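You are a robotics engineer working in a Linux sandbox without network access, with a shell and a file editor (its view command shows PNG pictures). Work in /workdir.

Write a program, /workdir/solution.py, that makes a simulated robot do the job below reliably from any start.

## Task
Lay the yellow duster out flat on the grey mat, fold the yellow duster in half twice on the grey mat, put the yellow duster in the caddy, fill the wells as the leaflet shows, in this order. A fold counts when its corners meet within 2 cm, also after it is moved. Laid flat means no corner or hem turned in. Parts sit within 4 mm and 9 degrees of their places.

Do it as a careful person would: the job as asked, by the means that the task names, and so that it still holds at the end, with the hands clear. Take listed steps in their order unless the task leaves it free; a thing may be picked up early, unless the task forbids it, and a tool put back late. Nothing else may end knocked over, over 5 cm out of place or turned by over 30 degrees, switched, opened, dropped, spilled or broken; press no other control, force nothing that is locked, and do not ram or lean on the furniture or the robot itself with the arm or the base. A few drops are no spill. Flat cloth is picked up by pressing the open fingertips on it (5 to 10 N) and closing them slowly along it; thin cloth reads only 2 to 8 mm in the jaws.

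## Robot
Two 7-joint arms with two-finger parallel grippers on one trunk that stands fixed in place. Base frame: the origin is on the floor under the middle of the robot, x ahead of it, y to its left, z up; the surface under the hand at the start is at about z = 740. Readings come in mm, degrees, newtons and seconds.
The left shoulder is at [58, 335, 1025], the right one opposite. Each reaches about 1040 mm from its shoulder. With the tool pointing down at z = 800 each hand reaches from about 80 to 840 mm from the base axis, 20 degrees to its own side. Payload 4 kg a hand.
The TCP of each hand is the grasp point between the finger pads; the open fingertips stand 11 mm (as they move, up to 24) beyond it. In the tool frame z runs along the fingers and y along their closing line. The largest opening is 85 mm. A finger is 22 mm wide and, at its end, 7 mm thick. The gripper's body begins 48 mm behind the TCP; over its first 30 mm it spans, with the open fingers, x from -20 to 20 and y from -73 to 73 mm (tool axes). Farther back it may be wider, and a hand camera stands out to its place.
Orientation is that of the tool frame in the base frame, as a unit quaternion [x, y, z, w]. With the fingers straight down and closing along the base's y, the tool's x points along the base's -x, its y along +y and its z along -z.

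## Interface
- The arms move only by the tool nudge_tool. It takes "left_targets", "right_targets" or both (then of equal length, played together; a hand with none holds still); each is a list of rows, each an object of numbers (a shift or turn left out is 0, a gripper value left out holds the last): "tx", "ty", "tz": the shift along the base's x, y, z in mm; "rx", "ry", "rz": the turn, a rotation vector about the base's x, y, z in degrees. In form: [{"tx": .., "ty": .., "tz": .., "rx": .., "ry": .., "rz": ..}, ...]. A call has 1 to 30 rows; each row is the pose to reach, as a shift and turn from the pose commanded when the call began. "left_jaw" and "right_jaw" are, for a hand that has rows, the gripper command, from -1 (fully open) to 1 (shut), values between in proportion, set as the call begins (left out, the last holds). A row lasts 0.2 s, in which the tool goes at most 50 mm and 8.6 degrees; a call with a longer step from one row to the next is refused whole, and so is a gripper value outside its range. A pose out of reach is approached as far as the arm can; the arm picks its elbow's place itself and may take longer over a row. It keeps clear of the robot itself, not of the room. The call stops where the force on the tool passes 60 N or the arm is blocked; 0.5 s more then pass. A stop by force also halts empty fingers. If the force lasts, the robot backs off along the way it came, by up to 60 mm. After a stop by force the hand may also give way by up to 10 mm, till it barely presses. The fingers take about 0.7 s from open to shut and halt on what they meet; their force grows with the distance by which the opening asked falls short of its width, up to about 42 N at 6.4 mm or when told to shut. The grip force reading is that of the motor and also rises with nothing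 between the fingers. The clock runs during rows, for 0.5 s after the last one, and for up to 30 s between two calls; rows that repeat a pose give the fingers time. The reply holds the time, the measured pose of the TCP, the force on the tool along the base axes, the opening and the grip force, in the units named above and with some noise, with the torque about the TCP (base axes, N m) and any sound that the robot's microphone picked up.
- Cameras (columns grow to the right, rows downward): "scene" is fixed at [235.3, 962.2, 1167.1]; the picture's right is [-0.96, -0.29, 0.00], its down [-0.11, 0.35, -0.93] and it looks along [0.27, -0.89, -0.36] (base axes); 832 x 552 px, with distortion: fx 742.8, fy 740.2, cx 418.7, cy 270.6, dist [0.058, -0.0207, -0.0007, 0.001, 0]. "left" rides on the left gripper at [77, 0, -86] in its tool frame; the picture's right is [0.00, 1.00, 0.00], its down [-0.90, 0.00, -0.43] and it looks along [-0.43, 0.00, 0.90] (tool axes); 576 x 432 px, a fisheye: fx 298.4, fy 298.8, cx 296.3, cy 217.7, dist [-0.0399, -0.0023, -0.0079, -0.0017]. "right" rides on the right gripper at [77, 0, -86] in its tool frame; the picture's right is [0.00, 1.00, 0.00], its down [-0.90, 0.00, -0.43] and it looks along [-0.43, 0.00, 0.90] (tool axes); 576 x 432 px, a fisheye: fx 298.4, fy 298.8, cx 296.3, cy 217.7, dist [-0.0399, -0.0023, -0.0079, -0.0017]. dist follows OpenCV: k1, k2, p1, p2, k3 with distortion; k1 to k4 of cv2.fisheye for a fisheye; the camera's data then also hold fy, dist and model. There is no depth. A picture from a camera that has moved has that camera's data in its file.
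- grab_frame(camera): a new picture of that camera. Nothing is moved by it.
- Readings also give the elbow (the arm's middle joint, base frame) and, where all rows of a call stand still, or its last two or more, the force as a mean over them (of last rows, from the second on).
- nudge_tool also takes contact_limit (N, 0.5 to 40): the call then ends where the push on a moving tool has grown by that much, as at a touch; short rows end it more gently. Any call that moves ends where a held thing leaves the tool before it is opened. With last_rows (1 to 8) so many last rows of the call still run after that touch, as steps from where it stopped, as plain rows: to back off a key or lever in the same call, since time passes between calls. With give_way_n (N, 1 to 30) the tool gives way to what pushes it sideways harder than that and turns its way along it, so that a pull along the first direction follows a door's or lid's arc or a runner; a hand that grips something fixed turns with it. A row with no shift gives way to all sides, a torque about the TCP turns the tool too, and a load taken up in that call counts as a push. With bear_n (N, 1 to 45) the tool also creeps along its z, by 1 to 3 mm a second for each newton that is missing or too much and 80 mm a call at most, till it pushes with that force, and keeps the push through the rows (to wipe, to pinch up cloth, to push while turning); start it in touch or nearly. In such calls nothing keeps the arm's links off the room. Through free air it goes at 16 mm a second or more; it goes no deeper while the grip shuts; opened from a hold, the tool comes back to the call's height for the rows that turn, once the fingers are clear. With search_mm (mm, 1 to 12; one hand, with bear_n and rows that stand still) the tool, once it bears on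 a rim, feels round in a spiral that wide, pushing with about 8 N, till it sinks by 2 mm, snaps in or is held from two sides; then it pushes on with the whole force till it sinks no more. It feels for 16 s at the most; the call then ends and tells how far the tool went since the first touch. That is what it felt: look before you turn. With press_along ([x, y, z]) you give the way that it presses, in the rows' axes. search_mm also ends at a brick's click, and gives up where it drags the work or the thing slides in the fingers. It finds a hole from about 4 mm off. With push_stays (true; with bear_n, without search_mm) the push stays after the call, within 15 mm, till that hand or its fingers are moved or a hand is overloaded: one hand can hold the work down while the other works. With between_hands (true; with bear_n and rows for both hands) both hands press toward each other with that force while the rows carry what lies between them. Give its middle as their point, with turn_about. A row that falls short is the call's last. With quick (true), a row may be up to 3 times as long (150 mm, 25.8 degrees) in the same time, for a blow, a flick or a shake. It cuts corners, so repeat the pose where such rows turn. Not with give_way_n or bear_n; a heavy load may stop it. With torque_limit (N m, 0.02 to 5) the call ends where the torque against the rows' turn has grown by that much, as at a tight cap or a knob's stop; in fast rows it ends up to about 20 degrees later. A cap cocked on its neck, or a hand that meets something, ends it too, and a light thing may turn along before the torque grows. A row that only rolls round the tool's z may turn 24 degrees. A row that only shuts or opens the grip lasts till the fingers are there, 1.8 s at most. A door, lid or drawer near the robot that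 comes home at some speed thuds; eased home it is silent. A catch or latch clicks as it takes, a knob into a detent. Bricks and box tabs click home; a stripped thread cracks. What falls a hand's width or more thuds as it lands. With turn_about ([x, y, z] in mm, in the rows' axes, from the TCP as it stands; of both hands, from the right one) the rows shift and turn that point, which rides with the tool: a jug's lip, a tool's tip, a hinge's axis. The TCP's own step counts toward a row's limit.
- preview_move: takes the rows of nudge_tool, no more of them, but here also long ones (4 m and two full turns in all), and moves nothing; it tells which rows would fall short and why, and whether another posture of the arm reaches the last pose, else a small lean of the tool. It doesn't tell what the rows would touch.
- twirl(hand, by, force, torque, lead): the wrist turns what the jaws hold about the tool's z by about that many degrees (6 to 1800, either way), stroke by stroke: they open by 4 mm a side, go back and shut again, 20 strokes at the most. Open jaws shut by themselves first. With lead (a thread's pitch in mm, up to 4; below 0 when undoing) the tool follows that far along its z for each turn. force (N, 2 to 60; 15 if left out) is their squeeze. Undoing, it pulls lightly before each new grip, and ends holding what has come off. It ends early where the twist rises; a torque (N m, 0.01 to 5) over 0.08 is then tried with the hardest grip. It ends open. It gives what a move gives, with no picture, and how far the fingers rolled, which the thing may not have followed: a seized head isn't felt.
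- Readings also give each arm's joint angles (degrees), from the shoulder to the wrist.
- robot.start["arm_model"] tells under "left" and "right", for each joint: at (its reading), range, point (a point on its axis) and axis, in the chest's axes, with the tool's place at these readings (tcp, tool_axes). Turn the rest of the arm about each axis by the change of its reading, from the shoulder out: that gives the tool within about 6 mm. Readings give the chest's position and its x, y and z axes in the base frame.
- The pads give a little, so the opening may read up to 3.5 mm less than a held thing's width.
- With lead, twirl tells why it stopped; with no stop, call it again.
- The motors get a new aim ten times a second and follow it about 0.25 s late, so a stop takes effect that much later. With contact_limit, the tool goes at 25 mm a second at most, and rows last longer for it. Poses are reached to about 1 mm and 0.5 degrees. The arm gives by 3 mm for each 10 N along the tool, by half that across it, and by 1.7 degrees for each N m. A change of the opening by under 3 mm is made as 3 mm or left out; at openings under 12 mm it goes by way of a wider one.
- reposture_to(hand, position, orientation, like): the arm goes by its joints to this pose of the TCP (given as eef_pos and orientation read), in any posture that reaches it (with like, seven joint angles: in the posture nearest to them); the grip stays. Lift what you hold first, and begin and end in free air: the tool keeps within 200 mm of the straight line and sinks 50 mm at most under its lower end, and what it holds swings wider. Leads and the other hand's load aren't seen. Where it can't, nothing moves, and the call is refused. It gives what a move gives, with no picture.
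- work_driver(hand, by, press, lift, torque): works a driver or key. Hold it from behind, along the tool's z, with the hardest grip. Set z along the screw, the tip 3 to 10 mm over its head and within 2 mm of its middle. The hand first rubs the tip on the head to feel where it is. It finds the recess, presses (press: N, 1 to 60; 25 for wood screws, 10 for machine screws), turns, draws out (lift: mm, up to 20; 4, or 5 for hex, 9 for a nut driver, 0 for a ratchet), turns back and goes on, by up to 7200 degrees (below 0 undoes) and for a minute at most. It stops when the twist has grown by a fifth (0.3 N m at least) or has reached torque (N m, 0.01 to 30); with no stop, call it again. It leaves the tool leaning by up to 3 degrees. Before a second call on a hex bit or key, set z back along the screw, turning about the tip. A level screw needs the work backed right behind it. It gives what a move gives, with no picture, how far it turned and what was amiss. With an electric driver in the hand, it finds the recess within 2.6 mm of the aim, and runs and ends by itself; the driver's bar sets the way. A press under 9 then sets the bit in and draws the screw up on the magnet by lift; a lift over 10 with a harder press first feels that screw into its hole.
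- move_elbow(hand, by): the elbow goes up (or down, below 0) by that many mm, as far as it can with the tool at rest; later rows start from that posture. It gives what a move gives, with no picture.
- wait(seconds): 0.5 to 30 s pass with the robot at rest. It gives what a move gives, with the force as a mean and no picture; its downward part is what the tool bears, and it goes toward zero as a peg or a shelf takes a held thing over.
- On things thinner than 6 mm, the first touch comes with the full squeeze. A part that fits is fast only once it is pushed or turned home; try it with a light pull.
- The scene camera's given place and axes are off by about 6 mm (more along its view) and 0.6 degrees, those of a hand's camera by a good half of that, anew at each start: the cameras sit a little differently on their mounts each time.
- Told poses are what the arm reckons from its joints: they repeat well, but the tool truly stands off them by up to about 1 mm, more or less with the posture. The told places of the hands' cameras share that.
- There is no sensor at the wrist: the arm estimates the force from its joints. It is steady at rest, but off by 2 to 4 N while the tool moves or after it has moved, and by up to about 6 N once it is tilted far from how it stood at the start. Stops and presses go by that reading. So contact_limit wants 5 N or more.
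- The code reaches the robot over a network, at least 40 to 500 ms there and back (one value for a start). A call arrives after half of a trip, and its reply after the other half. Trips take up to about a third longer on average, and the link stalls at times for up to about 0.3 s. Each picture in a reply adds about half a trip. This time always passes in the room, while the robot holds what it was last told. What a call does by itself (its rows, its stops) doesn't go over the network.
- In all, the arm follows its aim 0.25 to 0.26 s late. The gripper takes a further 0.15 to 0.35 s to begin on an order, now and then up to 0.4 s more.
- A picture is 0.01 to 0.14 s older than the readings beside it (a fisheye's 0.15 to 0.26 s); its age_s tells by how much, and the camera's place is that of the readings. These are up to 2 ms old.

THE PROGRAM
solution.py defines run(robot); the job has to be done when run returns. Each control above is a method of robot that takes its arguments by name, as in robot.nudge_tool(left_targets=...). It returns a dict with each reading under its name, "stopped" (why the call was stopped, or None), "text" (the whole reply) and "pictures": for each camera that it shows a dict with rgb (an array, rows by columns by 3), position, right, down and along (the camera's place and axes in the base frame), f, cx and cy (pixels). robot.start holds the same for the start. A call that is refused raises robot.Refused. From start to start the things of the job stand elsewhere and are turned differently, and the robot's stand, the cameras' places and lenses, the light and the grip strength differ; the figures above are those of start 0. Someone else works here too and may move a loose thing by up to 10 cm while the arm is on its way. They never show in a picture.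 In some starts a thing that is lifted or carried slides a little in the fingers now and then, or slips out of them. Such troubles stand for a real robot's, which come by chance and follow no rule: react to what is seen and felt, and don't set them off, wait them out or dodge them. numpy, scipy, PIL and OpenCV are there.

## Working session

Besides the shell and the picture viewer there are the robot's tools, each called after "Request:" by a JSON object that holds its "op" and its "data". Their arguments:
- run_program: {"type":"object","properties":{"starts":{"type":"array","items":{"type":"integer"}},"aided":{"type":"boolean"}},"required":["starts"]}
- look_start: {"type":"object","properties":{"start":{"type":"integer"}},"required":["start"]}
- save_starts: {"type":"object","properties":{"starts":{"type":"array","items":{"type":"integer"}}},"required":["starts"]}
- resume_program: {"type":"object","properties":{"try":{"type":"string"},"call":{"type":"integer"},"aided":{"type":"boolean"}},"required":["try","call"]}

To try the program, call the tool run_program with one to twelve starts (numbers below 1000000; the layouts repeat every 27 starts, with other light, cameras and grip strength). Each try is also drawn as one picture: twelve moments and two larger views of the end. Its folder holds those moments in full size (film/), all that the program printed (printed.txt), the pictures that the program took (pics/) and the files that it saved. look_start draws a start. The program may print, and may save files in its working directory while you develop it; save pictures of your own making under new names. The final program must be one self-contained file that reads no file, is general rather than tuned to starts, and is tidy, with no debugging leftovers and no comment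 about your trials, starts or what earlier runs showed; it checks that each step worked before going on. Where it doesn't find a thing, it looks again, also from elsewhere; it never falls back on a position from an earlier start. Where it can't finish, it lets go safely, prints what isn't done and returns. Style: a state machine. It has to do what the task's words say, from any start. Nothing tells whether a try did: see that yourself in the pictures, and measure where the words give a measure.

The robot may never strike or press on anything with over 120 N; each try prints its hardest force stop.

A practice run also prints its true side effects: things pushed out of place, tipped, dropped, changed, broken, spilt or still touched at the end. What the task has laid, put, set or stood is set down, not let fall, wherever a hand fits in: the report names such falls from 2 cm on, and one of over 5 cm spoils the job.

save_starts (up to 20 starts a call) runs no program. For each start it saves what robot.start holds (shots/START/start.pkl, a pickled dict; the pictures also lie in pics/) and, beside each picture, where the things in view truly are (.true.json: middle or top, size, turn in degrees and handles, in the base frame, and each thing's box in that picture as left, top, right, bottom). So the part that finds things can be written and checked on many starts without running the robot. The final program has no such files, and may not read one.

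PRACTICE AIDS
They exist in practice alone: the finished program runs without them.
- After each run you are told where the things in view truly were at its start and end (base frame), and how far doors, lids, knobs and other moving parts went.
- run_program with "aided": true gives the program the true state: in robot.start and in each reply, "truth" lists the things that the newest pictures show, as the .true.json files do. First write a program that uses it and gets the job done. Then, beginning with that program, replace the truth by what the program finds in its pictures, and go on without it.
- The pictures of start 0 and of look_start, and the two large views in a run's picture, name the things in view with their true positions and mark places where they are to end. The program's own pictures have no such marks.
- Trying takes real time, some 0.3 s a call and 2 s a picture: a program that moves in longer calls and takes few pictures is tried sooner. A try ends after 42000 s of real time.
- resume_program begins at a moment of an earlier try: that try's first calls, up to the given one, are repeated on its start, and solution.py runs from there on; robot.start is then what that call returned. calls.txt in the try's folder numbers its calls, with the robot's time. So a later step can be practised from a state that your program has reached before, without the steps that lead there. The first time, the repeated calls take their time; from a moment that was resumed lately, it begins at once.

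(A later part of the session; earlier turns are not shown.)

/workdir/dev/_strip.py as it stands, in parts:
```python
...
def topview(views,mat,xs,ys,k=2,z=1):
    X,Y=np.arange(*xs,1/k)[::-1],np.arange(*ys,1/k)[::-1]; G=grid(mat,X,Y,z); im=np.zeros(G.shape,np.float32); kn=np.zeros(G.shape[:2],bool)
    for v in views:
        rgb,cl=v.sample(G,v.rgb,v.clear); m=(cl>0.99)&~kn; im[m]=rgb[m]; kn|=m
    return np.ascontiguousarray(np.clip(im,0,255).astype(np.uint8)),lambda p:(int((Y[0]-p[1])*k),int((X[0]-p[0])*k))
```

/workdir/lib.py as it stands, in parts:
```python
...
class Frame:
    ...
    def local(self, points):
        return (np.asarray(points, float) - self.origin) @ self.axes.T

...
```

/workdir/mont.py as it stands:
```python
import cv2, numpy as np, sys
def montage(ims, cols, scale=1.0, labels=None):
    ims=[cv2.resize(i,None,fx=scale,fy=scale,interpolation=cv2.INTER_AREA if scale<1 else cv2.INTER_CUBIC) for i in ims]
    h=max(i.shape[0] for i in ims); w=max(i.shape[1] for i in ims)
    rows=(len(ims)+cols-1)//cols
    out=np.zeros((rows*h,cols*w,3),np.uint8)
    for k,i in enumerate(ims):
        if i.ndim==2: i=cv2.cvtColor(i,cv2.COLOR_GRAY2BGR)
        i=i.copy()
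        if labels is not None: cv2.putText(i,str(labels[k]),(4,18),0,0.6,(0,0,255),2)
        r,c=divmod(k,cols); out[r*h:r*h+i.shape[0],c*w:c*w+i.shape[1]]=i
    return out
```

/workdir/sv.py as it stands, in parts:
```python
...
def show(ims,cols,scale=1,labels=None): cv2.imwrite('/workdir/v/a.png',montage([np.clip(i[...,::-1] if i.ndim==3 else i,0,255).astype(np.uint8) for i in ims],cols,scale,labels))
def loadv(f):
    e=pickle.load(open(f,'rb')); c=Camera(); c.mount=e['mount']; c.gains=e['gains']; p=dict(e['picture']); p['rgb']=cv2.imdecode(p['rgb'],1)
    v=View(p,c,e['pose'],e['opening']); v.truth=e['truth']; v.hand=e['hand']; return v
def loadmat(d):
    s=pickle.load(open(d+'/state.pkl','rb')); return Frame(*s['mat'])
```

```bash
cd /workdir; cat src/h_cloth.py
```

```text
# ---------------------------------------------------------------- handling the duster

PINCH = 46.0
LIFT = 0
GATHER = 38.0
SWEEP, TAB, SWEEP_LEANS = 50.0, 46.0, (2.5, 5.0)
GRIPS = {LEFT: np.array([23.0, -23, 0]), RIGHT: np.array([-20.0, -30, 0])}
PLEATS = {LEFT: -45, RIGHT: 0}
LEANS = {LEFT: (10, 50), RIGHT: (10, 44)}
CORNER_WAYS = np.array([toward(angle) for angle in (-45, 45, 135, 225)])
SIGN = {LEFT: 1, RIGHT: -1}


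def pressing(force=7):
    return {"bear_n": force, "press_along": [0, 0, -1]}


def parking(mat, hand):
    return mat.at(-80, SIGN[hand] * 290, 240), mat.tool(180 - SIGN[hand] * 50)


def pad_at(point, tool, opening, outward):
    """The pose that has the outer pad's end over the point, the finger's lowest edge at its height."""
    across = tool[:, 1] * np.sign(tool[:, 1] @ outward)
    lift = max(0.0, -7 * across[2]) + 11 * abs(tool[2, 0])
    return point - tool[:, 2] * tip_length(opening) - across * opening / 2 + UP * lift, tool


def way_off_rim(site, point, wanted):
    """The tug at the point, nearest to the wanted one, that leaves the site all on the mat or all off it."""
    def beyond(points):
        over = np.abs(points[..., :2]) - MAT_HALF
        return np.where(over.max(-1) > 0, norm(np.maximum(over, 0)), over.max(-1))

    for size, angle in itertools.product(range(0, 61, 6), range(0, 360, 30)):
        by, margin = wanted + size * toward(angle), 5 if size else 0
        track = beyond(point + np.linspace(0, 1, 20)[:, None] * by)
        climbs = ((track[1:] < 14) & (track[1:] < track[:-1] - 0.01) & (track[:-1] > 0)).any()
        if not climbs and (beyond(site + by).min() > 9 + margin or beyond(site + by).max() < -5 - margin):
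            return by
    return wanted


class ClothHands(Rig):
    """The grips for cloth."""

    def press(self, hands, force=7):
        for _ in range(4):
            self.hold(hands, rows=3, **pressing(force))
            if all(self.force(hand)[2] > force - 2.5 for hand in hands):
                return
        raise Setback("the fingertips found nothing to press on")

    def check_grip(self, hands, least=0.6):
        for hand in hands:
            if self.opening(hand) < least:
                raise Setback(f"the {hand} hand does not hold the duster")

    def touch(self, places, opening, force=7):
        """Bring the fingertips down on the places, which are points with tools, and press."""
        self.go({hand: [tips_on(point + UP * z, tool, opening) for z in (30, 2)] for hand, (point, tool) in places.items()})
        self.press(places, force)

    def ease(self, hands):
        """Rise until the fingertips are just clear."""
        heights = {hand: self.pose(hand)[0][2] + 1.2 for hand in hands}
        for _ in range(6):
            low = [hand for hand in hands if self.pose(hand)[0][2] < heights[hand]]
            if low:
                self.nudge({hand: [{"tz": 3.0}] for hand in low})

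    def tighten(self, hands):
        """Shut again those fingers that have halted short of their full squeeze."""
        weak = [hand for hand in hands if self.squeeze(hand) < 12]
        for opening in (5, 0) if weak else ():
            self.hold(weak, dict.fromkeys(weak, opening))

    def pinch(self, places, opening, steps=0, force=7):
        """Press the open fingertips on the cloth and close them slowly along it."""
        self.touch(places, opening, force)
        for gap in np.linspace(opening, 13, steps + 1)[1:]:
            self.hold(places, dict.fromkeys(places, gap), **pressing(force))
        self.hold(places, dict.fromkeys(places, 0), rows=2, **pressing(force))
        self.ease(places)
        self.tighten(places)

    def sweep_edge(self, hand, edge, tool, outward):
        """Pinch all layers at an edge: one fingertip pins them, while the other sweeps the edge up to it.

        The hand leans outward more and more, which keeps the sweeping fingertip down on the mat.
        """
        gaps, axis = [*np.linspace(SWEEP, 13, 6), 0], np.cross(outward, UP)
        lean = (SWEEP_LEANS[1] - SWEEP_LEANS[0]) / (len(gaps) - 1)
        pose = pad_at(edge + outward * (SWEEP - TAB), turn(-SWEEP_LEANS[0] * axis) @ tool, SWEEP, outward)
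        self.go({hand: [raised(pose, z) for z in (35, 18, 2)]})
        self.press([hand])
        for last, gap in zip(gaps, gaps[1:]):
            by = outward * ((max(gap, 2) - last) / 2 + np.radians(lean) * tip_length(gap))
            step = dict(zip(("tx", "ty", "rx", "ry"), [*by[:2], *(-lean * axis[:2])]))
            self.nudge({hand: [{key: k * step[key] for key in step} for k in ((0, 1) if gap else (0, 0.5, 1))]}, {hand: gap}, **pressing())
        self.ease([hand])
        self.tighten([hand])

    def wipe(self, shifts):
        """Slide the fingertips along the cloth, pressing on it."""
        count = int(max(norm(by) for by in shifts.values()) / 8) + 1
        shares = np.minimum(np.arange(1, count + 2) / count, 1)[:30]
        self.nudge({hand: [{"tx": by[0] * k, "ty": by[1] * k} for k in shares] for hand, by in shifts.items()}, **pressing())

    def pat(self, hand, point, tool, by=None):
        """Press the shut fingertips on the point, and slide them if a shift is given."""
        pose = tips_on(point, tool, 0)
        self.fly({hand: raised(pose, 30)}, {hand: 0}, TABLE_Z + 70)
        self.go({hand: raised(pose, 2)}, step=8)
        self.press([hand])
        if by is not None:
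            self.wipe({hand: by})
        self.rise([hand], 30)

    def set_tips(self, tugs):
        """Press the shut fingertips on the cloth. Each hand has a point and a shift for which it needs room."""
        places, other = {}, None
        for hand, (point, by) in sorted(tugs.items(), reverse=True):
            outward = unit(level(point - self.arms[hand].shoulder))
            tools = [attitude(180 - 70 * SIGN[hand], lean * outward) for lean in range(0, 46, 5)]
            tool = self.roomy(hand, tools, lambda tool: [tips_on(point + k * by + UP * 50, tool, 0) for k in (0, 1)], 8, other)
            places[hand], other = (point, tool), tips_on(point + by / 2 + UP * 25, tool, 0)
        self.fly({hand: tips_on(point + UP * 40, tool, 0) for hand, (point, tool) in places.items()}, dict.fromkeys(tugs, 0), TABLE_Z + 90)
        self.touch(places, 0)

    def pin(self, hand, point):
        """Hold the cloth down until the hand is moved again."""
        self.set_tips({hand: (point, np.zeros(3))})
        self.hold([hand], rows=2, push_stays=True, **pressing())

    def tug(self, tugs):
        """Drag the top layer with the shut fingertips. Each hand has a point and a shift."""
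        self.set_tips(tugs)
        self.wipe({hand: by for hand, (_, by) in tugs.items()})
        self.rise(tugs, 50)

    def rise(self, hands, height):
        self.nudge({hand: [{"tz": height * k} for k in (0.3, 1.0)] for hand in hands})

    def carry(self, paths, **options):
        """Move with the cloth in the hands, and check that it is still there."""
        stopped = self.move(paths, **{"swing": 5, **options})
        self.check_grip(paths)
        if stopped:
            raise Setback(f"a move with the duster was stopped: {stopped}")


class DusterSteps:
    """The states that bring the duster from the table into the caddy."""

    def park(self, *hands):
        self.rig.fly({hand: parking(self.mat, hand) for hand in hands})

    def see_mat_top(self, x, y):
        """The duster on the mat, seen by the left hand from more places until its whole outline is known."""
        self.park(RIGHT)
        views = []
        for shift in ((0, 20), (0, -35), (0, 85), (-80, 0), (80, 0)):
            self.rig.fly({LEFT: self.rig.viewpoint(LEFT, self.mat.at(x + shift[0], y + shift[1]), 90, 380)}, {LEFT: 4}, near=40)
            views.append(self.rig.look(LEFT))
            patch = Patch(views, self.mat, (-300, 300), (-300, 300))
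            if patch.is_edge.all():
                break
        return patch

    def find_duster(self):
        """Look for the duster beside the mat, from more places until its left corners are seen."""
        views, aim = [], self.mat.at(160, -310)
        for yaw, distance in ((290, 400), (200, 400), (150, 400), (200, 480)):
            views.append(self.rig.look_at(RIGHT, aim, yaw, distance))
            try:
                patch = Patch(views[::-1], self.mat, (-300, 600), (-620, 300), -3)
            except Setback:
                aim = self.mat.at(0, -150)
                continue
            aim = self.mat.world(patch.centre)
            if all(corner is not None for corner in patch.corners()[1:3]) and patch.is_edge.mean() > 0.85:
                self.duster = patch
                return self.clear_corners
        raise Setback("the duster's corners were not found")

    def left_edge(self):
        """The duster's left corners by the hand that takes them, and that edge's frame."""
        far, near = self.duster.corners()[1:3]
        return {LEFT: near, RIGHT: far}, Frame([0, 0, 0], heading(far - near))

    def corner_pose(self, hand, point, turned, other=None):
        """The pose at a corner, the left edge being turned so far; the hand leans as little as its room allows."""
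        way = toward(self.mat.yaw + turned + PLEATS[hand])
        poses = [tips_on(point, attitude(heading(way) + 180, lean * way), 0) for lean in range(*LEANS[hand], 2)]
        return self.rig.roomy(hand, poses, lambda pose: [pose], 8, other)

    def corner_paths(self, steps):
        """Both hands' poses for steps that give each hand's point and how far the left edge is turned."""
        right = [self.corner_pose(RIGHT, points[RIGHT], turned) for points, turned in steps]
        left = [self.corner_pose(LEFT, points[LEFT], turned, other) for (points, turned), other in zip(steps, right)]
        return {LEFT: left, RIGHT: right}

    def clear_corners(self):
        """Tug a corner aside if it is too far away, or if its pinch would lie across the mat's rim."""
        corners, edge = self.left_edge()

        def in_reach(pull):
            return all(self.rig.arms[hand].slack(self.corner_pose(hand, self.mat.world(
                corner + edge.world(GRIPS[hand]) - edge.ex * pull), edge.yaw)) > 4 for hand, corner in corners.items())

        pull = 0 if in_reach(0) else next((pull + 25 for pull in range(10, 200, 10) if in_reach(pull)), 0)
        for hand, corner in corners.items():
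            site = corner + edge.world([GRIPS[hand] + toward(PLEATS[hand] + 90) * across * (GATHER / 2 + 7) - [drawn, 0, 0]
                                        for across in (-1, 0, 1) for drawn in (0, 14 * (hand == RIGHT))])
            point = corner + edge.at(SIGN[hand] * 14, -14)
            by = way_off_rim(site, point, -edge.ex * pull * (hand == LEFT))
            if norm(by) > 0:
                self.rig.tug({RIGHT: (self.mat.world(point + UP * 3), by @ self.mat.axes)})
                return self.find_duster
        return self.lay_flat

    def pinch_corner(self, hand, corner, edge, tool):
        """Look at the corner again from close by, then pinch it; harder, if it is not caught."""
        rig, mat = self.rig, self.mat
        behind = mat.world(corner + edge.world(GRIPS[hand])) - tool @ [20, 0, 65]
        for force in (7, 10, 10):
            rig.fly({hand: tips_on(behind + UP * 15, tool, GATHER)}, {hand: GATHER}, TABLE_Z + 90)
            near = [(value - 70, value + 70) for value in corner[:2]]
            seen = Patch([rig.look(hand)], mat, *near, corner[2]).corner(edge.yaw + 90 + 45 * SIGN[hand])
            if seen is None or norm(seen - corner) > 35:
                raise Setback("the duster's corner is not where it was")
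            point = mat.world(seen + edge.world(GRIPS[hand]))
            rig.pinch({hand: (point + UP * 2, tool)}, GATHER, force=force)
            if rig.opening(hand) > 1.0:
                return point
        raise Setback(f"the {hand} hand did not catch its corner of the duster")

    def lay_flat(self):
        """Pinch the two left corners, let the duster hang out beside the mat and draw it down onto it."""
        rig, mat = self.rig, self.mat
        corners, edge = self.left_edge()
        if norm(corners[LEFT] - corners[RIGHT]) < DUSTER - 60:
            raise Setback("the duster's left edge is not spread out")
        above = self.corner_paths([({hand: mat.world(corners[hand] + edge.world(GRIPS[hand])) + UP * 30 for hand in HANDS}, edge.yaw)])
        self.park(LEFT)
        rig.fly({RIGHT: self.corner_pose(RIGHT, mat.world(corners[RIGHT] + [-30, -60, 100]), edge.yaw)}, height=TABLE_Z + 120)
        grips = {LEFT: self.pinch_corner(LEFT, corners[LEFT], edge, above[LEFT][0][1])}
        grips[RIGHT] = self.pinch_corner(RIGHT, corners[RIGHT] - edge.ex * GATHER / 3, edge, above[RIGHT][0][1])

        outward = {LEFT: toward(mat.yaw + 135), RIGHT: mat.ey}
        ends = {hand: mat.world(GRIPS[hand] + [-SIGN[hand] * DUSTER / 2, DUSTER / 2, 1]) - outward[hand] * GATHER / 2 for hand in HANDS}
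        hung = {hand: ends[hand] - mat.ey * 280 + UP * (mat.local(ends[hand])[1] + 160) for hand in HANDS}

        def short_of(points, *ways):
            return [({hand: points[hand] - mat.ey * back + UP * z for hand in HANDS}, 0) for back, z in ways]

        rig.carry(self.corner_paths([({hand: grips[hand] + (hung[hand] - grips[hand]) * [t, t, t ** 0.7] for hand in HANDS},
                                      edge.yaw * (1 - t)) for t in np.linspace(0, 1, 9)[1:]]), step=25)
        if LIFT or self.lays:
            rig.carry(self.corner_paths(short_of(hung, (0, 45), (0, 45), (0, 45), (-5, 15))), step=15)
        rig.carry(self.corner_paths(short_of(hung, (-20, -30)) + short_of(ends, (50, 60), (-25, 30))), step=20)
        rig.carry(self.corner_paths(short_of(ends, (-46, 8))), step=8)
        rig.hold(HANDS, dict.fromkeys(HANDS, GATHER))
        rig.rise(HANDS, 50)
        self.flat, self.stretches, self.folds, self.lays = False, 0, 0, self.lays + 1
        return self.check_flat

    def note(self, *a):
        pass

    def check_flat(self):
        """Go on to fold if the duster lies square and flat. If a few pulls do not make it so, lay it anew."""
        self.duster = patch = self.see_mat_top(-10, (30, 0, 15)[min(self.stretches, 2)])
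        corners = patch.corners(0)
        if any(corner is None for corner in corners):
            raise Setback("a corner of the duster is hidden")
        sides = norm(np.roll(corners, -1, 0) - corners)
        self.note(sides.round(), patch.hollows(corners).round(), round(patch.area / DUSTER ** 2, 3))
        whole = min(sides) > DUSTER - 10 and max(patch.hollows(corners)) < 15 and patch.area > (0.931 - 0.004 * self.lays) * DUSTER ** 2
        if self.stretches > 1 and whole and np.abs(corners).max() < MAT_HALF - 12:
            self.flat = True
            return self.fold_once
        return self.stretch if self.stretches < 4 else self.lay_flat

    def stretch(self):
        """Draw the two corners of a side to their places. The first pull, at the right side, unrolls the left hem."""
        corners = self.duster.corners(0)
        gaps = level(CORNER_WAYS * (DUSTER / np.sqrt(2) + 1) - corners)
        sides = [{LEFT: 3, RIGHT: 0}, {LEFT: 2, RIGHT: 1}, {LEFT: 2, RIGHT: 3}, {LEFT: 1, RIGHT: 0}]
        if self.stretches == 0:
            gaps[:, 1] -= 18
        pair = sides[self.stretches] if self.stretches < 2 else max(
            sides, key=lambda pair: sum(norm(gaps[k]) + gaps[k] @ CORNER_WAYS[k] for k in pair.values()))
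        self.stretches += 1
        self.rig.tug({hand: (self.mat.world(corners[k] - CORNER_WAYS[k] * 18), gaps[k] @ self.mat.axes) for hand, k in pair.items()})
        return self.check_flat

    def lift_crease(self, places):
        """Lift the pinched crease a little. A hand that has missed it pinches again, further in."""
        rig, inward = self.rig, unit(places[RIGHT][0] - places[LEFT][0])
        for further in (6, 12, 18):
            rig.rise(HANDS, 25)
            lost = [hand for hand in HANDS if rig.opening(hand) < 1.0]
            self.note("lost", lost, rig.opening(LEFT), rig.opening(RIGHT))
            if not lost:
                return
            rig.nudge({hand: [{"tz": 0.0 if hand in lost else -22.0}] * 2 for hand in HANDS}, dict.fromkeys(lost, PINCH))
            rig.pinch({hand: (places[hand][0] + further * SIGN[hand] * inward, places[hand][1]) for hand in lost}, PINCH, 7)
        rig.check_grip(HANDS, 1.0)

    def lay_crease(self, sides, tools):
        """Let the halves hang from the crease, draw that taut, and lay them down toward the robot."""
        rig, mat = self.rig, self.mat
        hems = -np.clip(mat.origin[0] - 580, 0, 24)

        def path(*steps):
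            poses = {LEFT: [], RIGHT: []}
            for (back, z), hand in itertools.product(steps, (RIGHT, LEFT)):
                choices = [tips_on(mat.at(hems - back, sides[hand], z), turn(-lean * mat.ey) @ tools[hand], 0)
                           for lean in (12, 18, 6, 24, 0, 30, -6, -12)]
                poses[hand].append(rig.roomy(hand, choices, lambda pose: [pose], 4, poses[RIGHT][-1] if hand == LEFT else None))
            return poses

        hung, pulls = (-85, 178), []
        rig.carry({hand: [raised(rig.pose(hand), 45)] + poses for hand, poses in path(hung).items()}, step=20)
        while len(pulls) < 6 and (len(pulls) < 2 or pulls[-1] < pulls[0] + 1.5) and max(pulls, default=0) < 3.5:
            sides = {hand: sides[hand] + 1.5 * SIGN[hand] for hand in HANDS}
            rig.carry(path(hung))
            pulls.append((rig.force(RIGHT) - rig.force(LEFT)) @ mat.ey / 2)
        rig.carry(path((-65, 136), (-43, 116), (-1, 76), (45, 28), (61, 10), (126, 9)), step=10)
        rig.move(path((134, 12)), dict.fromkeys(HANDS, 22), step=4)
        rig.move(path((162, 16), (166, 80)), step=10)

    def fold_once(self):
        """Fold by the middles of the side edges. The far half comes on top, the hems to the mat's middle."""
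        rig, mat, patch = self.rig, self.mat, self.duster
        corners = patch.corners()
        grips = {LEFT: (corners[1] + corners[2]) / 2, RIGHT: (corners[0] + corners[3]) / 2}
        for hand, grip in grips.items():
            grip[1] = SIGN[hand] * (patch.extent(90 * SIGN[hand], grip[0] - 35, grip[0] + 35) - 14)
        tools, askew = {LEFT: mat.tool(90), RIGHT: mat.tool(270)}, turn(UP * (heading(grips[LEFT] - grips[RIGHT]) - 90))
        places = {hand: (mat.world(grips[hand]), askew @ tools[hand]) for hand in HANDS}
        rig.fly({hand: tips_on(point + UP * 50, tool, PINCH) for hand, (point, tool) in places.items()}, dict.fromkeys(HANDS, PINCH))
        rig.pinch(places, PINCH, 7)
        self.lift_crease(places)
        self.lay_crease({hand: grip[1] for hand, grip in grips.items()}, tools)
        self.folds, self.tugs = 1, 0
        return self.check_strip

    def strip_ends(self):
        """The ends of the hems, by the hand on their side."""
        patch = self.duster
        hem = patch.extent(0, -100, 100)
        ends = patch.outline[patch.outline[:, 0] > hem - 45, 1]
        if abs(patch.span(0, -100, 100) - DUSTER / 2) > 30 or abs(np.ptp(ends) - DUSTER) > 45:
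            raise Setback("the duster is not folded in half")
        return {hand: np.array([hem, np.percentile(ends, 50 + 47 * SIGN[hand]), 2.5]) for hand in HANDS}

    def check_strip(self):
        """Tug the upper half until it lies a little to the right of the lower one, as the next fold wants it."""
        rig, mat = self.rig, self.mat
        self.duster = self.see_mat_top(-75, 0)
        ends, sights = self.strip_ends(), {hand: mat.yaw + 45 * SIGN[hand] for hand in HANDS}
        rig.fly({hand: rig.viewpoint(hand, mat.world(ends[hand]), sights[hand] + 180, 140, -40 * toward(sights[hand])) for hand in HANDS},
                dict.fromkeys(HANDS, 0), near=40)
        y, left_x, clear = layer_offset(rig.look(LEFT), mat, ends[LEFT], SIDES[1], SIDES[0])
        fits = abs(ends[LEFT][1] - ends[RIGHT][1] + y - DUSTER + 7) < 12
        y, left_x = (y, left_x) if clear > 0.015 and fits and y < -1 and abs(left_x) < 45 else (0, 4)
        right_x, _, clear = layer_offset(rig.look(RIGHT), mat, ends[RIGHT], SIDES[0], SIDES[3])
        right_x = right_x if clear > 0.028 and right_x > -25 else 6
        shifts = {LEFT: np.array([-1.15 * left_x, -4.5 - y, 0]), RIGHT: np.array([-2 - right_x, -4.5 - y, 0])}
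        self.note("strip", round(left_x), round(y), round(right_x))
        if np.abs(list(shifts.values())).max() < 4.5 + max(self.tugs - 1, 0) or self.tugs > 4:
            return self.fold_twice
        self.tugs += 1
        rig.tug({hand: (mat.world(ends[hand] + [-65, -35 * SIGN[hand] + min(y, 0) * (hand == LEFT), 0]), (by + 1.3 * unit(by)) @ mat.axes)
                 for hand, by in shifts.items()})
        return self.check_strip

    def fold_twice(self):
        """Pinch the middle of the left end while the right hand pins the layers, and carry it over to the right end."""
        rig, mat, patch = self.rig, self.mat, self.duster
        start, goal = self.strip_ends().values()
        pin = mat.world(goal + [-22, 50, 0])
        for end, sign, back in ((start, 1, 86), (goal, -1, 83)):
            end[0] = patch.extent(0, *(end[1] - 25 * sign + np.array([-15, 15]))) - back
            end[1:] = sign * patch.extent(90 * sign, end[0] - 8, end[0] + 8), 0
        rig.fly({LEFT: (mat.world(start) + UP * 140, mat.tool(180))}, {LEFT: SWEEP})
        rig.pin(RIGHT, pin)
        for last in (False, False, True):
            rig.sweep_edge(LEFT, mat.world(start), mat.tool(180), mat.ey)
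            self.note("grip", rig.opening(LEFT))
            if last or rig.opening(LEFT) > 2.9:
                break
            rig.shift({LEFT: mat.ey * SWEEP / 2}, jaws={LEFT: SWEEP}, step=6)
        rig.rise([RIGHT], 30)
        rig.fly({RIGHT: (mat.at(0, -350, 250), mat.tool(230))}, near=40)
        rig.check_grip([LEFT], 1.2)
        start, goal = start - [0, TAB, 0], goal + [0, TAB - 6, 0]

        def at(point, lean):
            return rig.roomy(LEFT, [tips_at(mat.world(point), mat.tool(180, 0, lean - less)) for less in range(0, 36, 2)], lambda pose: [pose])

        def over(angle):
            sin, cos = np.sin(angle), np.cos(angle)
            point = (start + goal + (start - goal) * cos * (1 - 0.06 * sin)) / 2 + UP * max(104 * sin, 30 * (cos < 0))
            return at(point, 15 * angle / np.pi - 5)

        rig.carry({LEFT: [over(angle) for angle in np.radians(range(15, 181, 15))]}, step=10, swing=2)
        rig.move({LEFT: at(goal + [0, -4, 30], 10)}, {LEFT: 44}, step=4)
        rig.move({LEFT: at(goal + [0, -60, 30], 10)}, step=6)
        rig.move({LEFT: [at(goal + [0, -70, 80], 10), at(goal + [0, -60, 140], 0)]}, step=15)
        self.folds = 2
        return self.smooth_packet

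    def see_packet(self):
        self.duster = patch = self.see_mat_top(-75, -60)
        self.note("packet", np.round(patch.size), round(patch.yaw))
        if not is_quarter(patch) or patch.corner(-45) is None:
            raise Setback("the duster is not folded twice")
        return patch

    def smooth_packet(self):
        """Press down the top corner, which the pinch has curled, and draw the top layer taut."""
        rig, mat = self.rig, self.mat
        corner = level(self.see_packet().corner(-45))
        self.park(LEFT)
        rig.pat(RIGHT, mat.world(corner + [-14, 14, 7]), mat.tool(225))
        self.patted()
        rig.pat(RIGHT, mat.world(corner + [-25, 30, 7]), mat.tool(135), -8 * mat.ey)
        return self.stow

    def patted(self):
        pass

    def scoop(self, fold):
        """Slide one finger of the left hand under the fold, and shut the other one on it."""
        rig, mat = self.rig, self.mat

        def reach(way, z, opening):
            return {LEFT: pad_at(fold - mat.ey * way + UP * z, mat.tool(180, 0, -45), opening, mat.ey)}

        rig.fly(reach(-15, 50, 50))
        rig.go(reach(-15, 1, 50), step=12)
        rig.go(reach(4, 1, 50), step=4)
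        for opening in (42, 34, 26, 18, 10, 0):
            rig.move(reach(4, 1 + (50 - opening) / 12, opening), {LEFT: opening}, step=2)
        rig.tighten([LEFT])
        self.note("grip", rig.opening(LEFT))
        rig.check_grip([LEFT], 1.2)

    def bay(self):
        return Frame(self.caddy.at(BAY_X, 0, -CADDY_DEPTH), self.caddy.yaw)

    def stow(self):
        """Take the duster by its fold, and draw it into the caddy's bay."""
        rig, mat = self.rig, self.mat
        x, y, _ = self.see_packet().centre
        self.see_caddy()
        bay = self.bay()

        def path(*steps):
            return {LEFT: [tips_at(bay.at(0, y, z), bay.tool(180, 0, -lean)) for y, z, lean in steps]}

        rig.fly({LEFT: rig.viewpoint(LEFT, mat.at(x, y + 75), 180, 220)}, {LEFT: 50}, near=40)
        fold = mat.at(x, Patch([rig.look(LEFT)], mat, (-300, 300), (-300, 300), 12).extent(90, x - 15, x + 15))
        self.scoop(fold)
        rig.carry({LEFT: tips_at(fold + UP * 45, mat.tool(180, 0, -45))}, step=10)
        rig.carry(path((-120, 48, 45), (-20, 48, 35)), step=12)
        rig.carry(path((46, 35, 20), (68, 14, 10)), step=10)
        rig.move(path((68, 20, 10)), {LEFT: 20}, step=4)
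        rig.move(path((76, 45, 10), (84, 120, 0)), step=12)
        self.tugs = 0
        return self.check_stowed

    def check_stowed(self):
        """See that the duster lies folded in the bay. If its top layer has slid, it looks longer: then draw that back."""
        rig, view, bay = self.rig, self.see_caddy()[-1].view, self.bay()
        patch = Patch([view], bay, (-150, 150), (-200, 150), 8)
        self.note("stowed", np.round(patch.size), patch.centre.round(), np.abs(patch.outline[:, :2]).max(0))
        if not is_quarter(patch) or (np.abs(patch.outline[:, :2]) > np.add(BAY_HALF, 15)).any():
            raise Setback("the duster does not lie folded in the caddy")
        hem = patch.extent(0, -40, 40)
        slid = 2 * (patch.span(90, hem - 35, hem - 8) - DUSTER / 2 + 2)
        self.note("slid", round(slid))
        if slid > 16 and not self.tugs:
            self.tugs = 1
            point = bay.at(hem - 25, slid + 30 - patch.extent(270, hem - 35, hem - 8), 8)
            rig.pat(LEFT, point, bay.tool(135), -min(slid + 2, 40) * (bay.ey + 0.3 * bay.ex))
            return self.check_stowed
        self.stowed = True
        return self.find_bottles

    def put_down(self):
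        """Lower the hands that hold something until it touches, open them and lift them clear."""
        rig = self.rig
        holding = [hand for hand in HANDS if 0.6 < rig.opening(hand) < 9 and rig.squeeze(hand) > 3 or hand == LEFT and self.holds()]
        if holding:
            rig.move({hand: tips_on(np.r_[rig.pose(hand)[0][:2], MAT_Z + 10], rig.pose(hand)[1], 0) for hand in holding}, step=5, contact_limit=7)
            rig.hold(holding, dict.fromkeys(holding, PINCH), rows=2)
        rig.move({hand: at_least(rig.pose(hand), TRAVEL_Z) for hand in HANDS}, step=15)

    def recover_duster(self):
        """Let go of the duster, and go on from the way it lies."""
        self.put_down()
        try:
            patch = self.see_mat_top(-10, 0)
        except Setback:
            return self.check_stowed if self.folds == 2 else self.find_duster
        if np.abs(patch.centre[:2]).max() > MAT_HALF - 30:
            return self.check_stowed if self.folds == 2 else self.find_duster
        if self.folds and is_quarter(patch):
            return self.smooth_packet
        if self.folds and patch.area < 0.62 * DUSTER ** 2:
            self.tugs = 0
            return self.check_strip
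        self.folds, self.stretches = 0, 2
        return self.check_flat
```

```bash
cd /workdir; ls runs/118_start606 runs/118_start606/pics | head -60; cat sv.py; cat dev/_strip.py; cat dev/log.py
```

```text
runs/118_start606:
calls.txt
film
film.png
log.txt
pics
printed.txt
solution.py
state.pkl
view000l.pkl
view000r.pkl
view003r.pkl
view005r.pkl
view008l.pkl
view010l.pkl
view013r.pkl
view020r.pkl
view022r.pkl
view026l.pkl
view036r.pkl
view052l.pkl
view054l.pkl
view056l.pkl
view064l.pkl
view066l.pkl
view068l.pkl
view076l.pkl
view078l.pkl
view080l.pkl
view088l.pkl
view090l.pkl
view092l.pkl
view100l.pkl
view102l.pkl
view104l.pkl
view108l.pkl
view116r.pkl
view131l.pkl
view133l.pkl
view135l.pkl
view143l.pkl
view145l.pkl
view147l.pkl
view155l.pkl
view157l.pkl
view159l.pkl
view167l.pkl
view175l.pkl
view177l.pkl
view179l.pkl
view183l.pkl
view190r.pkl
view205l.pkl
view207l.pkl
view209l.pkl
view217l.pkl
view219l.pkl
view221l.pkl

runs/118_start606/pics:
import glob,pickle,cv2,numpy as np
from lib import *
from mont import montage
np.set_printoptions(precision=2,suppress=True,linewidth=170)
def surveys(): return sorted(glob.glob('/workdir/runs/*/survey.pkl'),key=lambda f:int(f.split('start')[1].split('/')[0])%27)
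def load(f):
    d=pickle.load(open(f,'rb')); mounts={h:Camera() for h in HANDS}; views=[]
    for e in d['log']:
        p=dict(e['picture']); p['rgb']=cv2.imdecode(p['rgb'],1)
        v=View(p,mounts[e['hand']],e['pose'],e['opening']); v.tag=e['tag']; v.hand=e['hand']; views.append(v)
    for h in HANDS: mounts[h].balance([v for v in views if v.hand==h])
    return int(f.split('start')[1].split('/')[0]),views,d['truth'],mounts
def tframe(T,name='grey mat',z=744):
    t=T[name]; return Frame([*t['centre'][:2],z],wrap(t['yaw']+90))
def show(ims,cols,scale=1,labels=None): cv2.imwrite('/workdir/v/a.png',montage([np.clip(i[...,::-1] if i.ndim==3 else i,0,255).astype(np.uint8) for i in ims],cols,scale,labels))
def loadv(f):
    e=pickle.load(open(f,'rb')); c=Camera(); c.mount=e['mount']; c.gains=e['gains']; p=dict(e['picture']); p['rgb']=cv2.imdecode(p['rgb'],1)
    v=View(p,c,e['pose'],e['opening']); v.truth=e['truth']; v.hand=e['hand']; return v
def loadmat(d):
    s=pickle.load(open(d+'/state.pkl','rb')); return Frame(*s['mat'])
from sv import *
import re
def strips(runs,which=0,state='check_strip'):
    for d in sorted(sum([glob.glob(f'runs/{r}_*') for r in runs],[])):
        L=open(d+'/log.txt').read(); segs=[s for s in L.split('\n## ') if s.startswith(state)]
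        if len(segs)<=which: continue
        ns=[int(x) for x in re.findall(r'(\d+) look left',segs[which])]
        views=[loadv(f'{d}/view{n:03d}l.pkl') for n in ns]; mat=loadmat(d)
        yield d,views,mat,mat.local(views[-1].truth['yellow duster']['own_corners'])
def topview(views,mat,xs,ys,k=2,z=1):
    X,Y=np.arange(*xs,1/k)[::-1],np.arange(*ys,1/k)[::-1]; G=grid(mat,X,Y,z); im=np.zeros(G.shape,np.float32); kn=np.zeros(G.shape[:2],bool)
    for v in views:
        rgb,cl=v.sample(G,v.rgb,v.clear); m=(cl>0.99)&~kn; im[m]=rgb[m]; kn|=m
    return np.ascontiguousarray(np.clip(im,0,255).astype(np.uint8)),lambda p:(int((Y[0]-p[1])*k),int((X[0]-p[0])*k))
# dev logging
import pickle, functools, os
LOG=open('log.txt','w'); TRUTH={}; VIEWS=[]
def log(*a): print(*a,file=LOG,flush=True)
def note(r):
    for t in r.get('truth') or []: TRUTH[t['name']+('_top' if 'top' in t else '')]=t
class Spy:
    def __init__(s,robot): s.r=robot; s.start=robot.start; s.Refused=robot.Refused; s.n=0; note(robot.start)
    def __getattr__(s,name):
        def f(**k):
            r=getattr(s.r,name)(**k); s.n+=1; note(r)
            if name=='grab_frame': log(s.n,'look',k['camera'],rel())
            elif name!='preview_move':
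                hs=[h for h in HANDS if h+'_targets' in k or k.get('hand')==h]
                log(s.n,name[:5],'t%.0f'%r['time'],*['%s p%s F%s w%.1f g%.0f q%s'%(h[0],np.round(r[h+'_eef_pos']).astype(int).tolist(),np.round(r[h+'_wrist_force']).astype(int).tolist(),r[h+'_width'],r[h+'_grip_force'],np.round(r[h+'_joint angles']).astype(int).tolist()) for h in hs],r['stopped'] or '',r.get('sound') or '')
            return r
        return f
BOT={}
def rel():
    if JOB and JOB.caddy:
        out=[]
        for k,t in TRUTH.items():
            if ('paint' in k or 'glue' in k or k=='caddy') and 'shirt' not in k:
                now=[*t['centre'],t['tilt'],t['yaw'] if k=='caddy' else 0]
                if k not in BOT or np.abs(np.subtract(now,BOT[k])).max()>1: BOT[k]=now; out.append('%s%s'%(k[:3],[int(x) for x in now]))
        if JOB.bottles or JOB.filled: return ' '.join(out)
    if 'yellow duster' not in TRUTH or 'grey mat' not in TRUTH: return ''
    t=TRUTH['grey mat']; m=JOB.mat if JOB and JOB.mat else Frame([*t['centre'][:2],744],wrap(t['yaw']+90)); d=TRUTH['yellow duster']
    return '%s top %d open %.2f'%(np.round(m.local(d['own_corners'])).astype(int).tolist(),d['top_z']-744,d['lies_open'])
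JOB=None
log(os.getcwd()); np.set_printoptions(suppress=True,linewidth=200)
Job.note=lambda self,*a: log('#>',*a)
Job.patted=lambda self: (self.rig.look(RIGHT), log('## patted',rel()))
def peek_held(self):
    self.rig.look(LEFT); b=self.in_hand(); log('#> inhand',self.rig.robot.n,b.kind.name,b.guess.round(4).tolist())
Job.peek_held=peek_held
def traced(f):
    @functools.wraps(f)
    def g(self,*a,**k):
        log('##',f.__name__,self.rig.robot.n,rel())
        pickle.dump(dict(state=f.__name__,cameras={h:(c.mount,c.gains) for h,c in self.rig.cameras.items()},mat=self.mat and (self.mat.origin,self.mat.yaw)),open('state.pkl','wb'))
        try: return f(self,*a,**k)
        except Setback as e: log('!!',f.__name__,e); raise
    return g
for name in 'survey find_duster clear_corners lay_flat check_flat stretch fold_once check_strip fold_twice untuck smooth_packet recover_duster look_around stow check_stowed find_bottles fetch set_aside insert check_wells finish recover_bottle'.split():
    if hasattr(Job,name): setattr(Job,name,traced(getattr(Job,name)))
_view=Rig.view
def view(self,hand,picture):
    p=dict(picture); p['rgb']=cv2.imencode('.png',p['rgb'])[1]
    pickle.dump(dict(hand=hand,picture=p,pose=self.pose(hand),opening=self.opening(hand),truth=dict(TRUTH),mount=self.cameras[hand].mount,gains=self.cameras[hand].gains),open('view%03d%s.pkl'%(self.robot.n,hand[0]),'wb'))
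    return _view(self,hand,picture)
Rig.view=view
def run(robot):
    global JOB
    JOB=Job(Spy(robot)); JOB.run(); log('## end',JOB.rig.robot.n,rel())
```

```bash
cd /workdir; for s in 498 515 525 528 536 552 579 590 633 660 687; do echo == $s; grep "^##\|^#>\|^!!" runs/118_start$s/log.txt | grep -A30 "## lay_flat" | cut -c1-140; done
```

```text
== 498
## lay_flat 22 [[302, -424, -3], [287, -124, -2], [-15, -130, 1], [-2, -431, -3]] top 3 open 1.00
## check_flat 47 [[169, -106, 1], [148, 160, 1], [-128, 188, 22], [-134, -104, 1]] top 25 open 0.90
#> [272. 293. 301. 302.] [12. 26. 17.  4.] 0.832
## stretch 54 [[169, -106, 1], [148, 160, 1], [-128, 188, 22], [-134, -104, 1]] top 25 open 0.90
## check_flat 59 [[153, -168, 1], [143, 130, 3], [-153, 132, 7], [-149, -167, 1]] top 7 open 1.00
#> [297. 297. 299. 300.] [8. 4. 5. 8.] 0.942
## stretch 66 [[153, -168, 1], [143, 130, 3], [-153, 132, 7], [-149, -167, 1]] top 7 open 1.00
## check_flat 72 [[161, -151, 1], [152, 150, 2], [-149, 147, 4], [-140, -155, 1]] top 4 open 1.00
#> [297. 301. 300. 300.] [11.  3.  3.  8.] 0.951
## fold_once [[161, -151, 1], [152, 150, 2], [-149, 147, 4], [-140, -155, 1]] top 4 open 1.00
## end 79 [[161, -151, 1], [152, 150, 2], [-149, 147, 4], [-140, -155, 1]] top 4 open 1.00
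== 515
## lay_flat 20 [[306, -368, -3], [166, -100, 2], [-99, -226, -3], [33, -485, -21]] top 9 open 1.00
## check_flat 44 [[164, -108, 1], [148, 155, 1], [-133, 186, 22], [-140, -102, 1]] top 27 open 0.91
#> [272. 301. 296. 301.] [14. 21. 13.  4.] 0.847
## stretch 51 [[164, -108, 1], [148, 155, 1], [-133, 186, 22], [-140, -102, 1]] top 27 open 0.91
## check_flat 56 [[156, -168, 1], [141, 130, 3], [-155, 127, 8], [-147, -173, 1]] top 8 open 1.00
#> [295. 294. 299. 300.] [9. 4. 4. 9.] 0.938
## stretch 63 [[156, -168, 1], [141, 130, 3], [-155, 127, 8], [-147, -173, 1]] top 8 open 1.00
## check_flat 68 [[162, -151, 1], [151, 148, 2], [-148, 146, 4], [-139, -155, 1]] top 4 open 1.00
#> [296. 299. 298. 298.] [11.  3.  3.  7.] 0.94
## fold_once [[162, -151, 1], [151, 148, 2], [-148, 146, 4], [-139, -155, 1]] top 4 open 1.00
## end 75 [[162, -151, 1], [151, 148, 2], [-148, 146, 4], [-139, -155, 1]] top 4 open 1.00
== 525
## lay_flat 22 [[302, -424, -3], [289, -122, -2], [-14, -129, 1], [-2, -428, -3]] top 3 open 1.00
## check_flat 48 [[168, -107, 1], [148, 153, 1], [-129, 188, 20], [-136, -104, 1]] top 26 open 0.90
#> [269. 295. 299. 301.] [13. 24. 16.  4.] 0.827
## stretch 55 [[168, -107, 1], [148, 153, 1], [-129, 188, 20], [-136, -104, 1]] top 26 open 0.90
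## check_flat 60 [[157, -167, 1], [142, 132, 3], [-155, 131, 7], [-147, -169, 1]] top 7 open 1.00
#> [296. 297. 298. 300.] [9. 3. 5. 8.] 0.945
## stretch 63 [[157, -167, 1], [142, 132, 3], [-155, 131, 7], [-147, -169, 1]] top 7 open 1.00
## check_flat 69 [[163, -150, 1], [151, 150, 3], [-149, 147, 4], [-140, -155, 1]] top 4 open 1.00
#> [296. 300. 298. 299.] [10.  2.  4.  7.] 0.948
## fold_once [[163, -150, 1], [151, 150, 3], [-149, 147, 4], [-140, -155, 1]] top 4 open 1.00
## end 72 [[163, -150, 1], [151, 150, 3], [-149, 147, 4], [-140, -155, 1]] top 4 open 1.00
== 528
## lay_flat 20 [[321, -344, -3], [163, -87, 2], [-94, -233, -3], [56, -474, -32]] top 3 open 1.00
## check_flat 44 [[165, -108, 1], [148, 158, 1], [-131, 188, 20], [-140, -103, 1]] top 27 open 0.90
#> [274. 297. 300. 301.] [12. 24. 27.  4.] 0.832
## stretch 51 [[165, -108, 1], [148, 158, 1], [-131, 188, 20], [-140, -103, 1]] top 27 open 0.90
## check_flat 56 [[154, -166, 1], [143, 133, 3], [-154, 133, 8], [-149, -167, 1]] top 8 open 1.00
#> [298. 299. 300. 302.] [10.  4.  5.  7.] 0.952
## stretch 63 [[154, -166, 1], [143, 133, 3], [-154, 133, 8], [-149, -167, 1]] top 8 open 1.00
## check_flat 68 [[159, -153, 1], [152, 148, 3], [-150, 147, 4], [-143, -155, 1]] top 4 open 1.00
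#> [298. 301. 300. 301.] [11.  3.  3.  8.] 0.953
## fold_once [[159, -153, 1], [152, 148, 3], [-150, 147, 4], [-143, -155, 1]] top 4 open 1.00
## end 75 [[159, -153, 1], [152, 148, 3], [-150, 147, 4], [-143, -155, 1]] top 4 open 1.00
== 536
## lay_flat 13 [[351, -483, -3], [325, -182, -2], [23, -202, -3], [50, -496, -16]] top -1 open 1.00
## check_flat 40 [[171, -107, 1], [149, 157, 1], [-130, 185, 23], [-134, -104, 1]] top 26 open 0.89
#> [272. 279. 274. 303.] [13. 11.  2.  3.] 0.83
## stretch 47 [[171, -107, 1], [149, 157, 1], [-130, 185, 23], [-134, -104, 1]] top 26 open 0.89
## check_flat 52 [[156, -168, 1], [144, 130, 3], [-152, 132, 9], [-147, -168, 1]] top 9 open 1.00
#> [295. 299. 301. 302.] [10.  4.  5.  7.] 0.946
## stretch 59 [[156, -168, 1], [144, 130, 3], [-152, 132, 9], [-147, -168, 1]] top 9 open 1.00
## check_flat 64 [[165, -148, 1], [152, 151, 2], [-147, 146, 4], [-137, -155, 1]] top 4 open 1.00
#> [296. 300. 299. 301.] [11.  4.  3.  7.] 0.949
## fold_once [[165, -148, 1], [152, 151, 2], [-147, 146, 4], [-137, -155, 1]] top 4 open 1.00
## end 71 [[165, -148, 1], [152, 151, 2], [-147, 146, 4], [-137, -155, 1]] top 4 open 1.00
== 552
## lay_flat 27 [[313, -427, -3], [288, -124, -2], [2, -131, 1], [9, -432, -3]] top 12 open 1.00
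## check_flat 54 [[170, -107, 1], [150, 160, 1], [-132, 188, 21], [-134, -103, 1]] top 26 open 0.90
#> [272. 294. 297. 302.] [13. 24. 18.  4.] 0.824
## stretch 61 [[170, -107, 1], [150, 160, 1], [-132, 188, 21], [-134, -103, 1]] top 26 open 0.90
## check_flat 66 [[154, -169, 1], [143, 132, 4], [-155, 130, 5], [-148, -170, 1]] top 5 open 1.00
#> [296. 299. 298. 301.] [10.  4.  4.  7.] 0.943
## stretch 73 [[154, -169, 1], [143, 132, 4], [-155, 130, 5], [-148, -170, 1]] top 5 open 1.00
## check_flat 79 [[160, -150, 1], [152, 150, 3], [-149, 148, 4], [-142, -154, 1]] top 4 open 1.00
#> [297. 300. 300. 299.] [11.  5.  3.  7.] 0.945
## fold_once [[160, -150, 1], [152, 150, 3], [-149, 148, 4], [-142, -154, 1]] top 4 open 1.00
## end 86 [[160, -150, 1], [152, 150, 3], [-149, 148, 4], [-142, -154, 1]] top 4 open 1.00
== 579
## lay_flat 27 [[313, -426, -3], [287, -124, -2], [5, -129, 1], [9, -428, -3]] top 13 open 0.99
## check_flat 52 [[167, -108, 1], [150, 159, 1], [-135, 184, 23], [-137, -104, 1]] top 24 open 0.90
#> [271. 278. 270. 301.] [12.  6.  2.  4.] 0.827
## stretch 59 [[167, -108, 1], [150, 159, 1], [-135, 184, 23], [-137, -104, 1]] top 24 open 0.90
## check_flat 64 [[157, -165, 1], [144, 135, 3], [-156, 133, 6], [-148, -168, 1]] top 6 open 1.00
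#> [298. 299. 299. 303.] [10.  5.  5.  7.] 0.951
## stretch 71 [[157, -165, 1], [144, 135, 3], [-156, 133, 6], [-148, -168, 1]] top 6 open 1.00
## check_flat 77 [[162, -151, 1], [152, 150, 3], [-150, 147, 4], [-142, -155, 1]] top 4 open 1.00
#> [298. 300. 299. 302.] [11.  5.  4.  7.] 0.951
## fold_once [[162, -151, 1], [152, 150, 3], [-150, 147, 4], [-142, -155, 1]] top 4 open 1.00
## end 84 [[162, -151, 1], [152, 150, 3], [-150, 147, 4], [-142, -155, 1]] top 4 open 1.00
== 590
## lay_flat 13 [[349, -482, -3], [324, -181, -2], [22, -201, -3], [49, -497, -16]] top -1 open 1.00
## check_flat 39 [[165, -108, 1], [147, 159, 1], [-129, 189, 22], [-140, -103, 1]] top 27 open 0.89
#> [273. 278. 271. 302.] [13. 10.  2.  3.] 0.832
## stretch 46 [[165, -108, 1], [147, 159, 1], [-129, 189, 22], [-140, -103, 1]] top 27 open 0.89
## check_flat 51 [[153, -167, 1], [143, 131, 3], [-155, 130, 6], [-150, -169, 1]] top 6 open 1.00
#> [297. 298. 299. 301.] [9. 3. 5. 8.] 0.947
## stretch 58 [[153, -167, 1], [143, 131, 3], [-155, 130, 6], [-150, -169, 1]] top 6 open 1.00
## check_flat 64 [[161, -149, 1], [151, 151, 2], [-150, 146, 4], [-141, -154, 1]] top 4 open 1.00
#> [298. 299. 299. 300.] [10.  3.  3.  7.] 0.951
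## fold_once [[161, -149, 1], [151, 151, 2], [-150, 146, 4], [-141, -154, 1]] top 4 open 1.00
## end 71 [[161, -149, 1], [151, 151, 2], [-150, 146, 4], [-141, -154, 1]] top 4 open 1.00
== 633
## lay_flat 20 [[313, -426, -3], [286, -124, -2], [1, -131, 1], [9, -431, -3]] top 14 open 0.99
## check_flat 47 [[168, -108, 1], [148, 158, 1], [-132, 186, 25], [-137, -103, 1]] top 25 open 0.90
#> [276. 296. 300. 301.] [11. 25. 19.  4.] 0.839
## stretch 54 [[168, -108, 1], [148, 158, 1], [-132, 186, 25], [-137, -103, 1]] top 25 open 0.90
## check_flat 59 [[152, -166, 1], [139, 133, 3], [-157, 132, 7], [-150, -169, 1]] top 7 open 1.00
#> [301. 298. 300. 301.] [10.  6.  4.  8.] 0.949
## stretch 66 [[152, -166, 1], [139, 133, 3], [-157, 132, 7], [-150, -169, 1]] top 7 open 1.00
## check_flat 71 [[156, -154, 1], [150, 147, 3], [-152, 147, 4], [-146, -155, 1]] top 4 open 1.00
#> [302. 301. 300. 300.] [11.  6.  3.  7.] 0.952
## fold_once [[156, -154, 1], [150, 147, 3], [-152, 147, 4], [-146, -155, 1]] top 4 open 1.00
## end 78 [[156, -154, 1], [150, 147, 3], [-152, 147, 4], [-146, -155, 1]] top 4 open 1.00
== 660
## lay_flat 20 [[313, -427, -3], [286, -125, -2], [1, -132, 1], [9, -433, -3]] top 13 open 1.00
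## check_flat 45 [[168, -107, 1], [147, 161, 1], [-132, 189, 24], [-134, -101, 1]] top 25 open 0.89
#> [271. 296. 297. 301.] [12. 26. 21.  3.] 0.826
## stretch 52 [[168, -107, 1], [147, 161, 1], [-132, 189, 24], [-134, -101, 1]] top 25 open 0.89
## check_flat 57 [[154, -165, 1], [141, 134, 3], [-158, 130, 6], [-147, -169, 1]] top 6 open 1.00
#> [298. 300. 299. 301.] [10.  4.  5.  7.] 0.951
## stretch 64 [[154, -165, 1], [141, 134, 3], [-158, 130, 6], [-147, -169, 1]] top 6 open 1.00
## check_flat 69 [[160, -152, 1], [152, 149, 3], [-150, 147, 4], [-141, -154, 1]] top 4 open 1.00
#> [299. 301. 301. 299.] [10.  4.  2.  9.] 0.955
## fold_once [[160, -152, 1], [152, 149, 3], [-150, 147, 4], [-141, -154, 1]] top 4 open 1.00
## end 76 [[160, -152, 1], [152, 149, 3], [-150, 147, 4], [-141, -154, 1]] top 4 open 1.00
== 687
## lay_flat 20 [[301, -422, -3], [288, -122, -2], [-14, -126, 1], [-2, -427, -3]] top 4 open 1.00
## check_flat 47 [[166, -109, 1], [147, 157, 1], [-128, 190, 22], [-138, -102, 1]] top 27 open 0.89
#> [273. 276. 270. 303.] [13. 10.  2.  3.] 0.826
## stretch 54 [[166, -109, 1], [147, 157, 1], [-128, 190, 22], [-138, -102, 1]] top 27 open 0.89
## check_flat 60 [[154, -167, 1], [142, 131, 4], [-156, 131, 6], [-147, -169, 1]] top 6 open 1.00
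#> [297. 300. 298. 300.] [9. 3. 6. 7.] 0.948
## stretch 67 [[154, -167, 1], [142, 131, 4], [-156, 131, 6], [-147, -169, 1]] top 6 open 1.00
## check_flat 72 [[161, -150, 1], [150, 150, 2], [-150, 149, 3], [-142, -153, 1]] top 4 open 1.00
#> [297. 300. 299. 301.] [10.  2.  3.  7.] 0.953
## fold_once [[161, -150, 1], [150, 150, 2], [-150, 149, 3], [-142, -153, 1]] top 4 open 1.00
## end 79 [[161, -150, 1], [150, 150, 2], [-150, 149, 3], [-142, -153, 1]] top 4 open 1.00
```

```bash
cd /workdir; python - <<E
from sv import *
exec(open('dev/_strip.py').read())
d='runs/118_start606'; mat=loadmat(d); ims=[]; L=[]
for ns in [(52,54,56),(64,66,68),(100,102,104),(131,133,135),(175,177,179),(217,219,221)]:
    vs=[loadv(f'{d}/view{n:03d}l.pkl') for n in ns]
    im,px=topview(vs,mat,(-200,200),(-200,200),1.5)
    for c in mat.local(vs[-1].truth['yellow duster']['own_corners']): cv2.circle(im,px(c),3,(255,0,0),-1)
    ims.append(im); L.append(str(ns))
show(ims,3,1,L)
E
```

```text
(no output)
```

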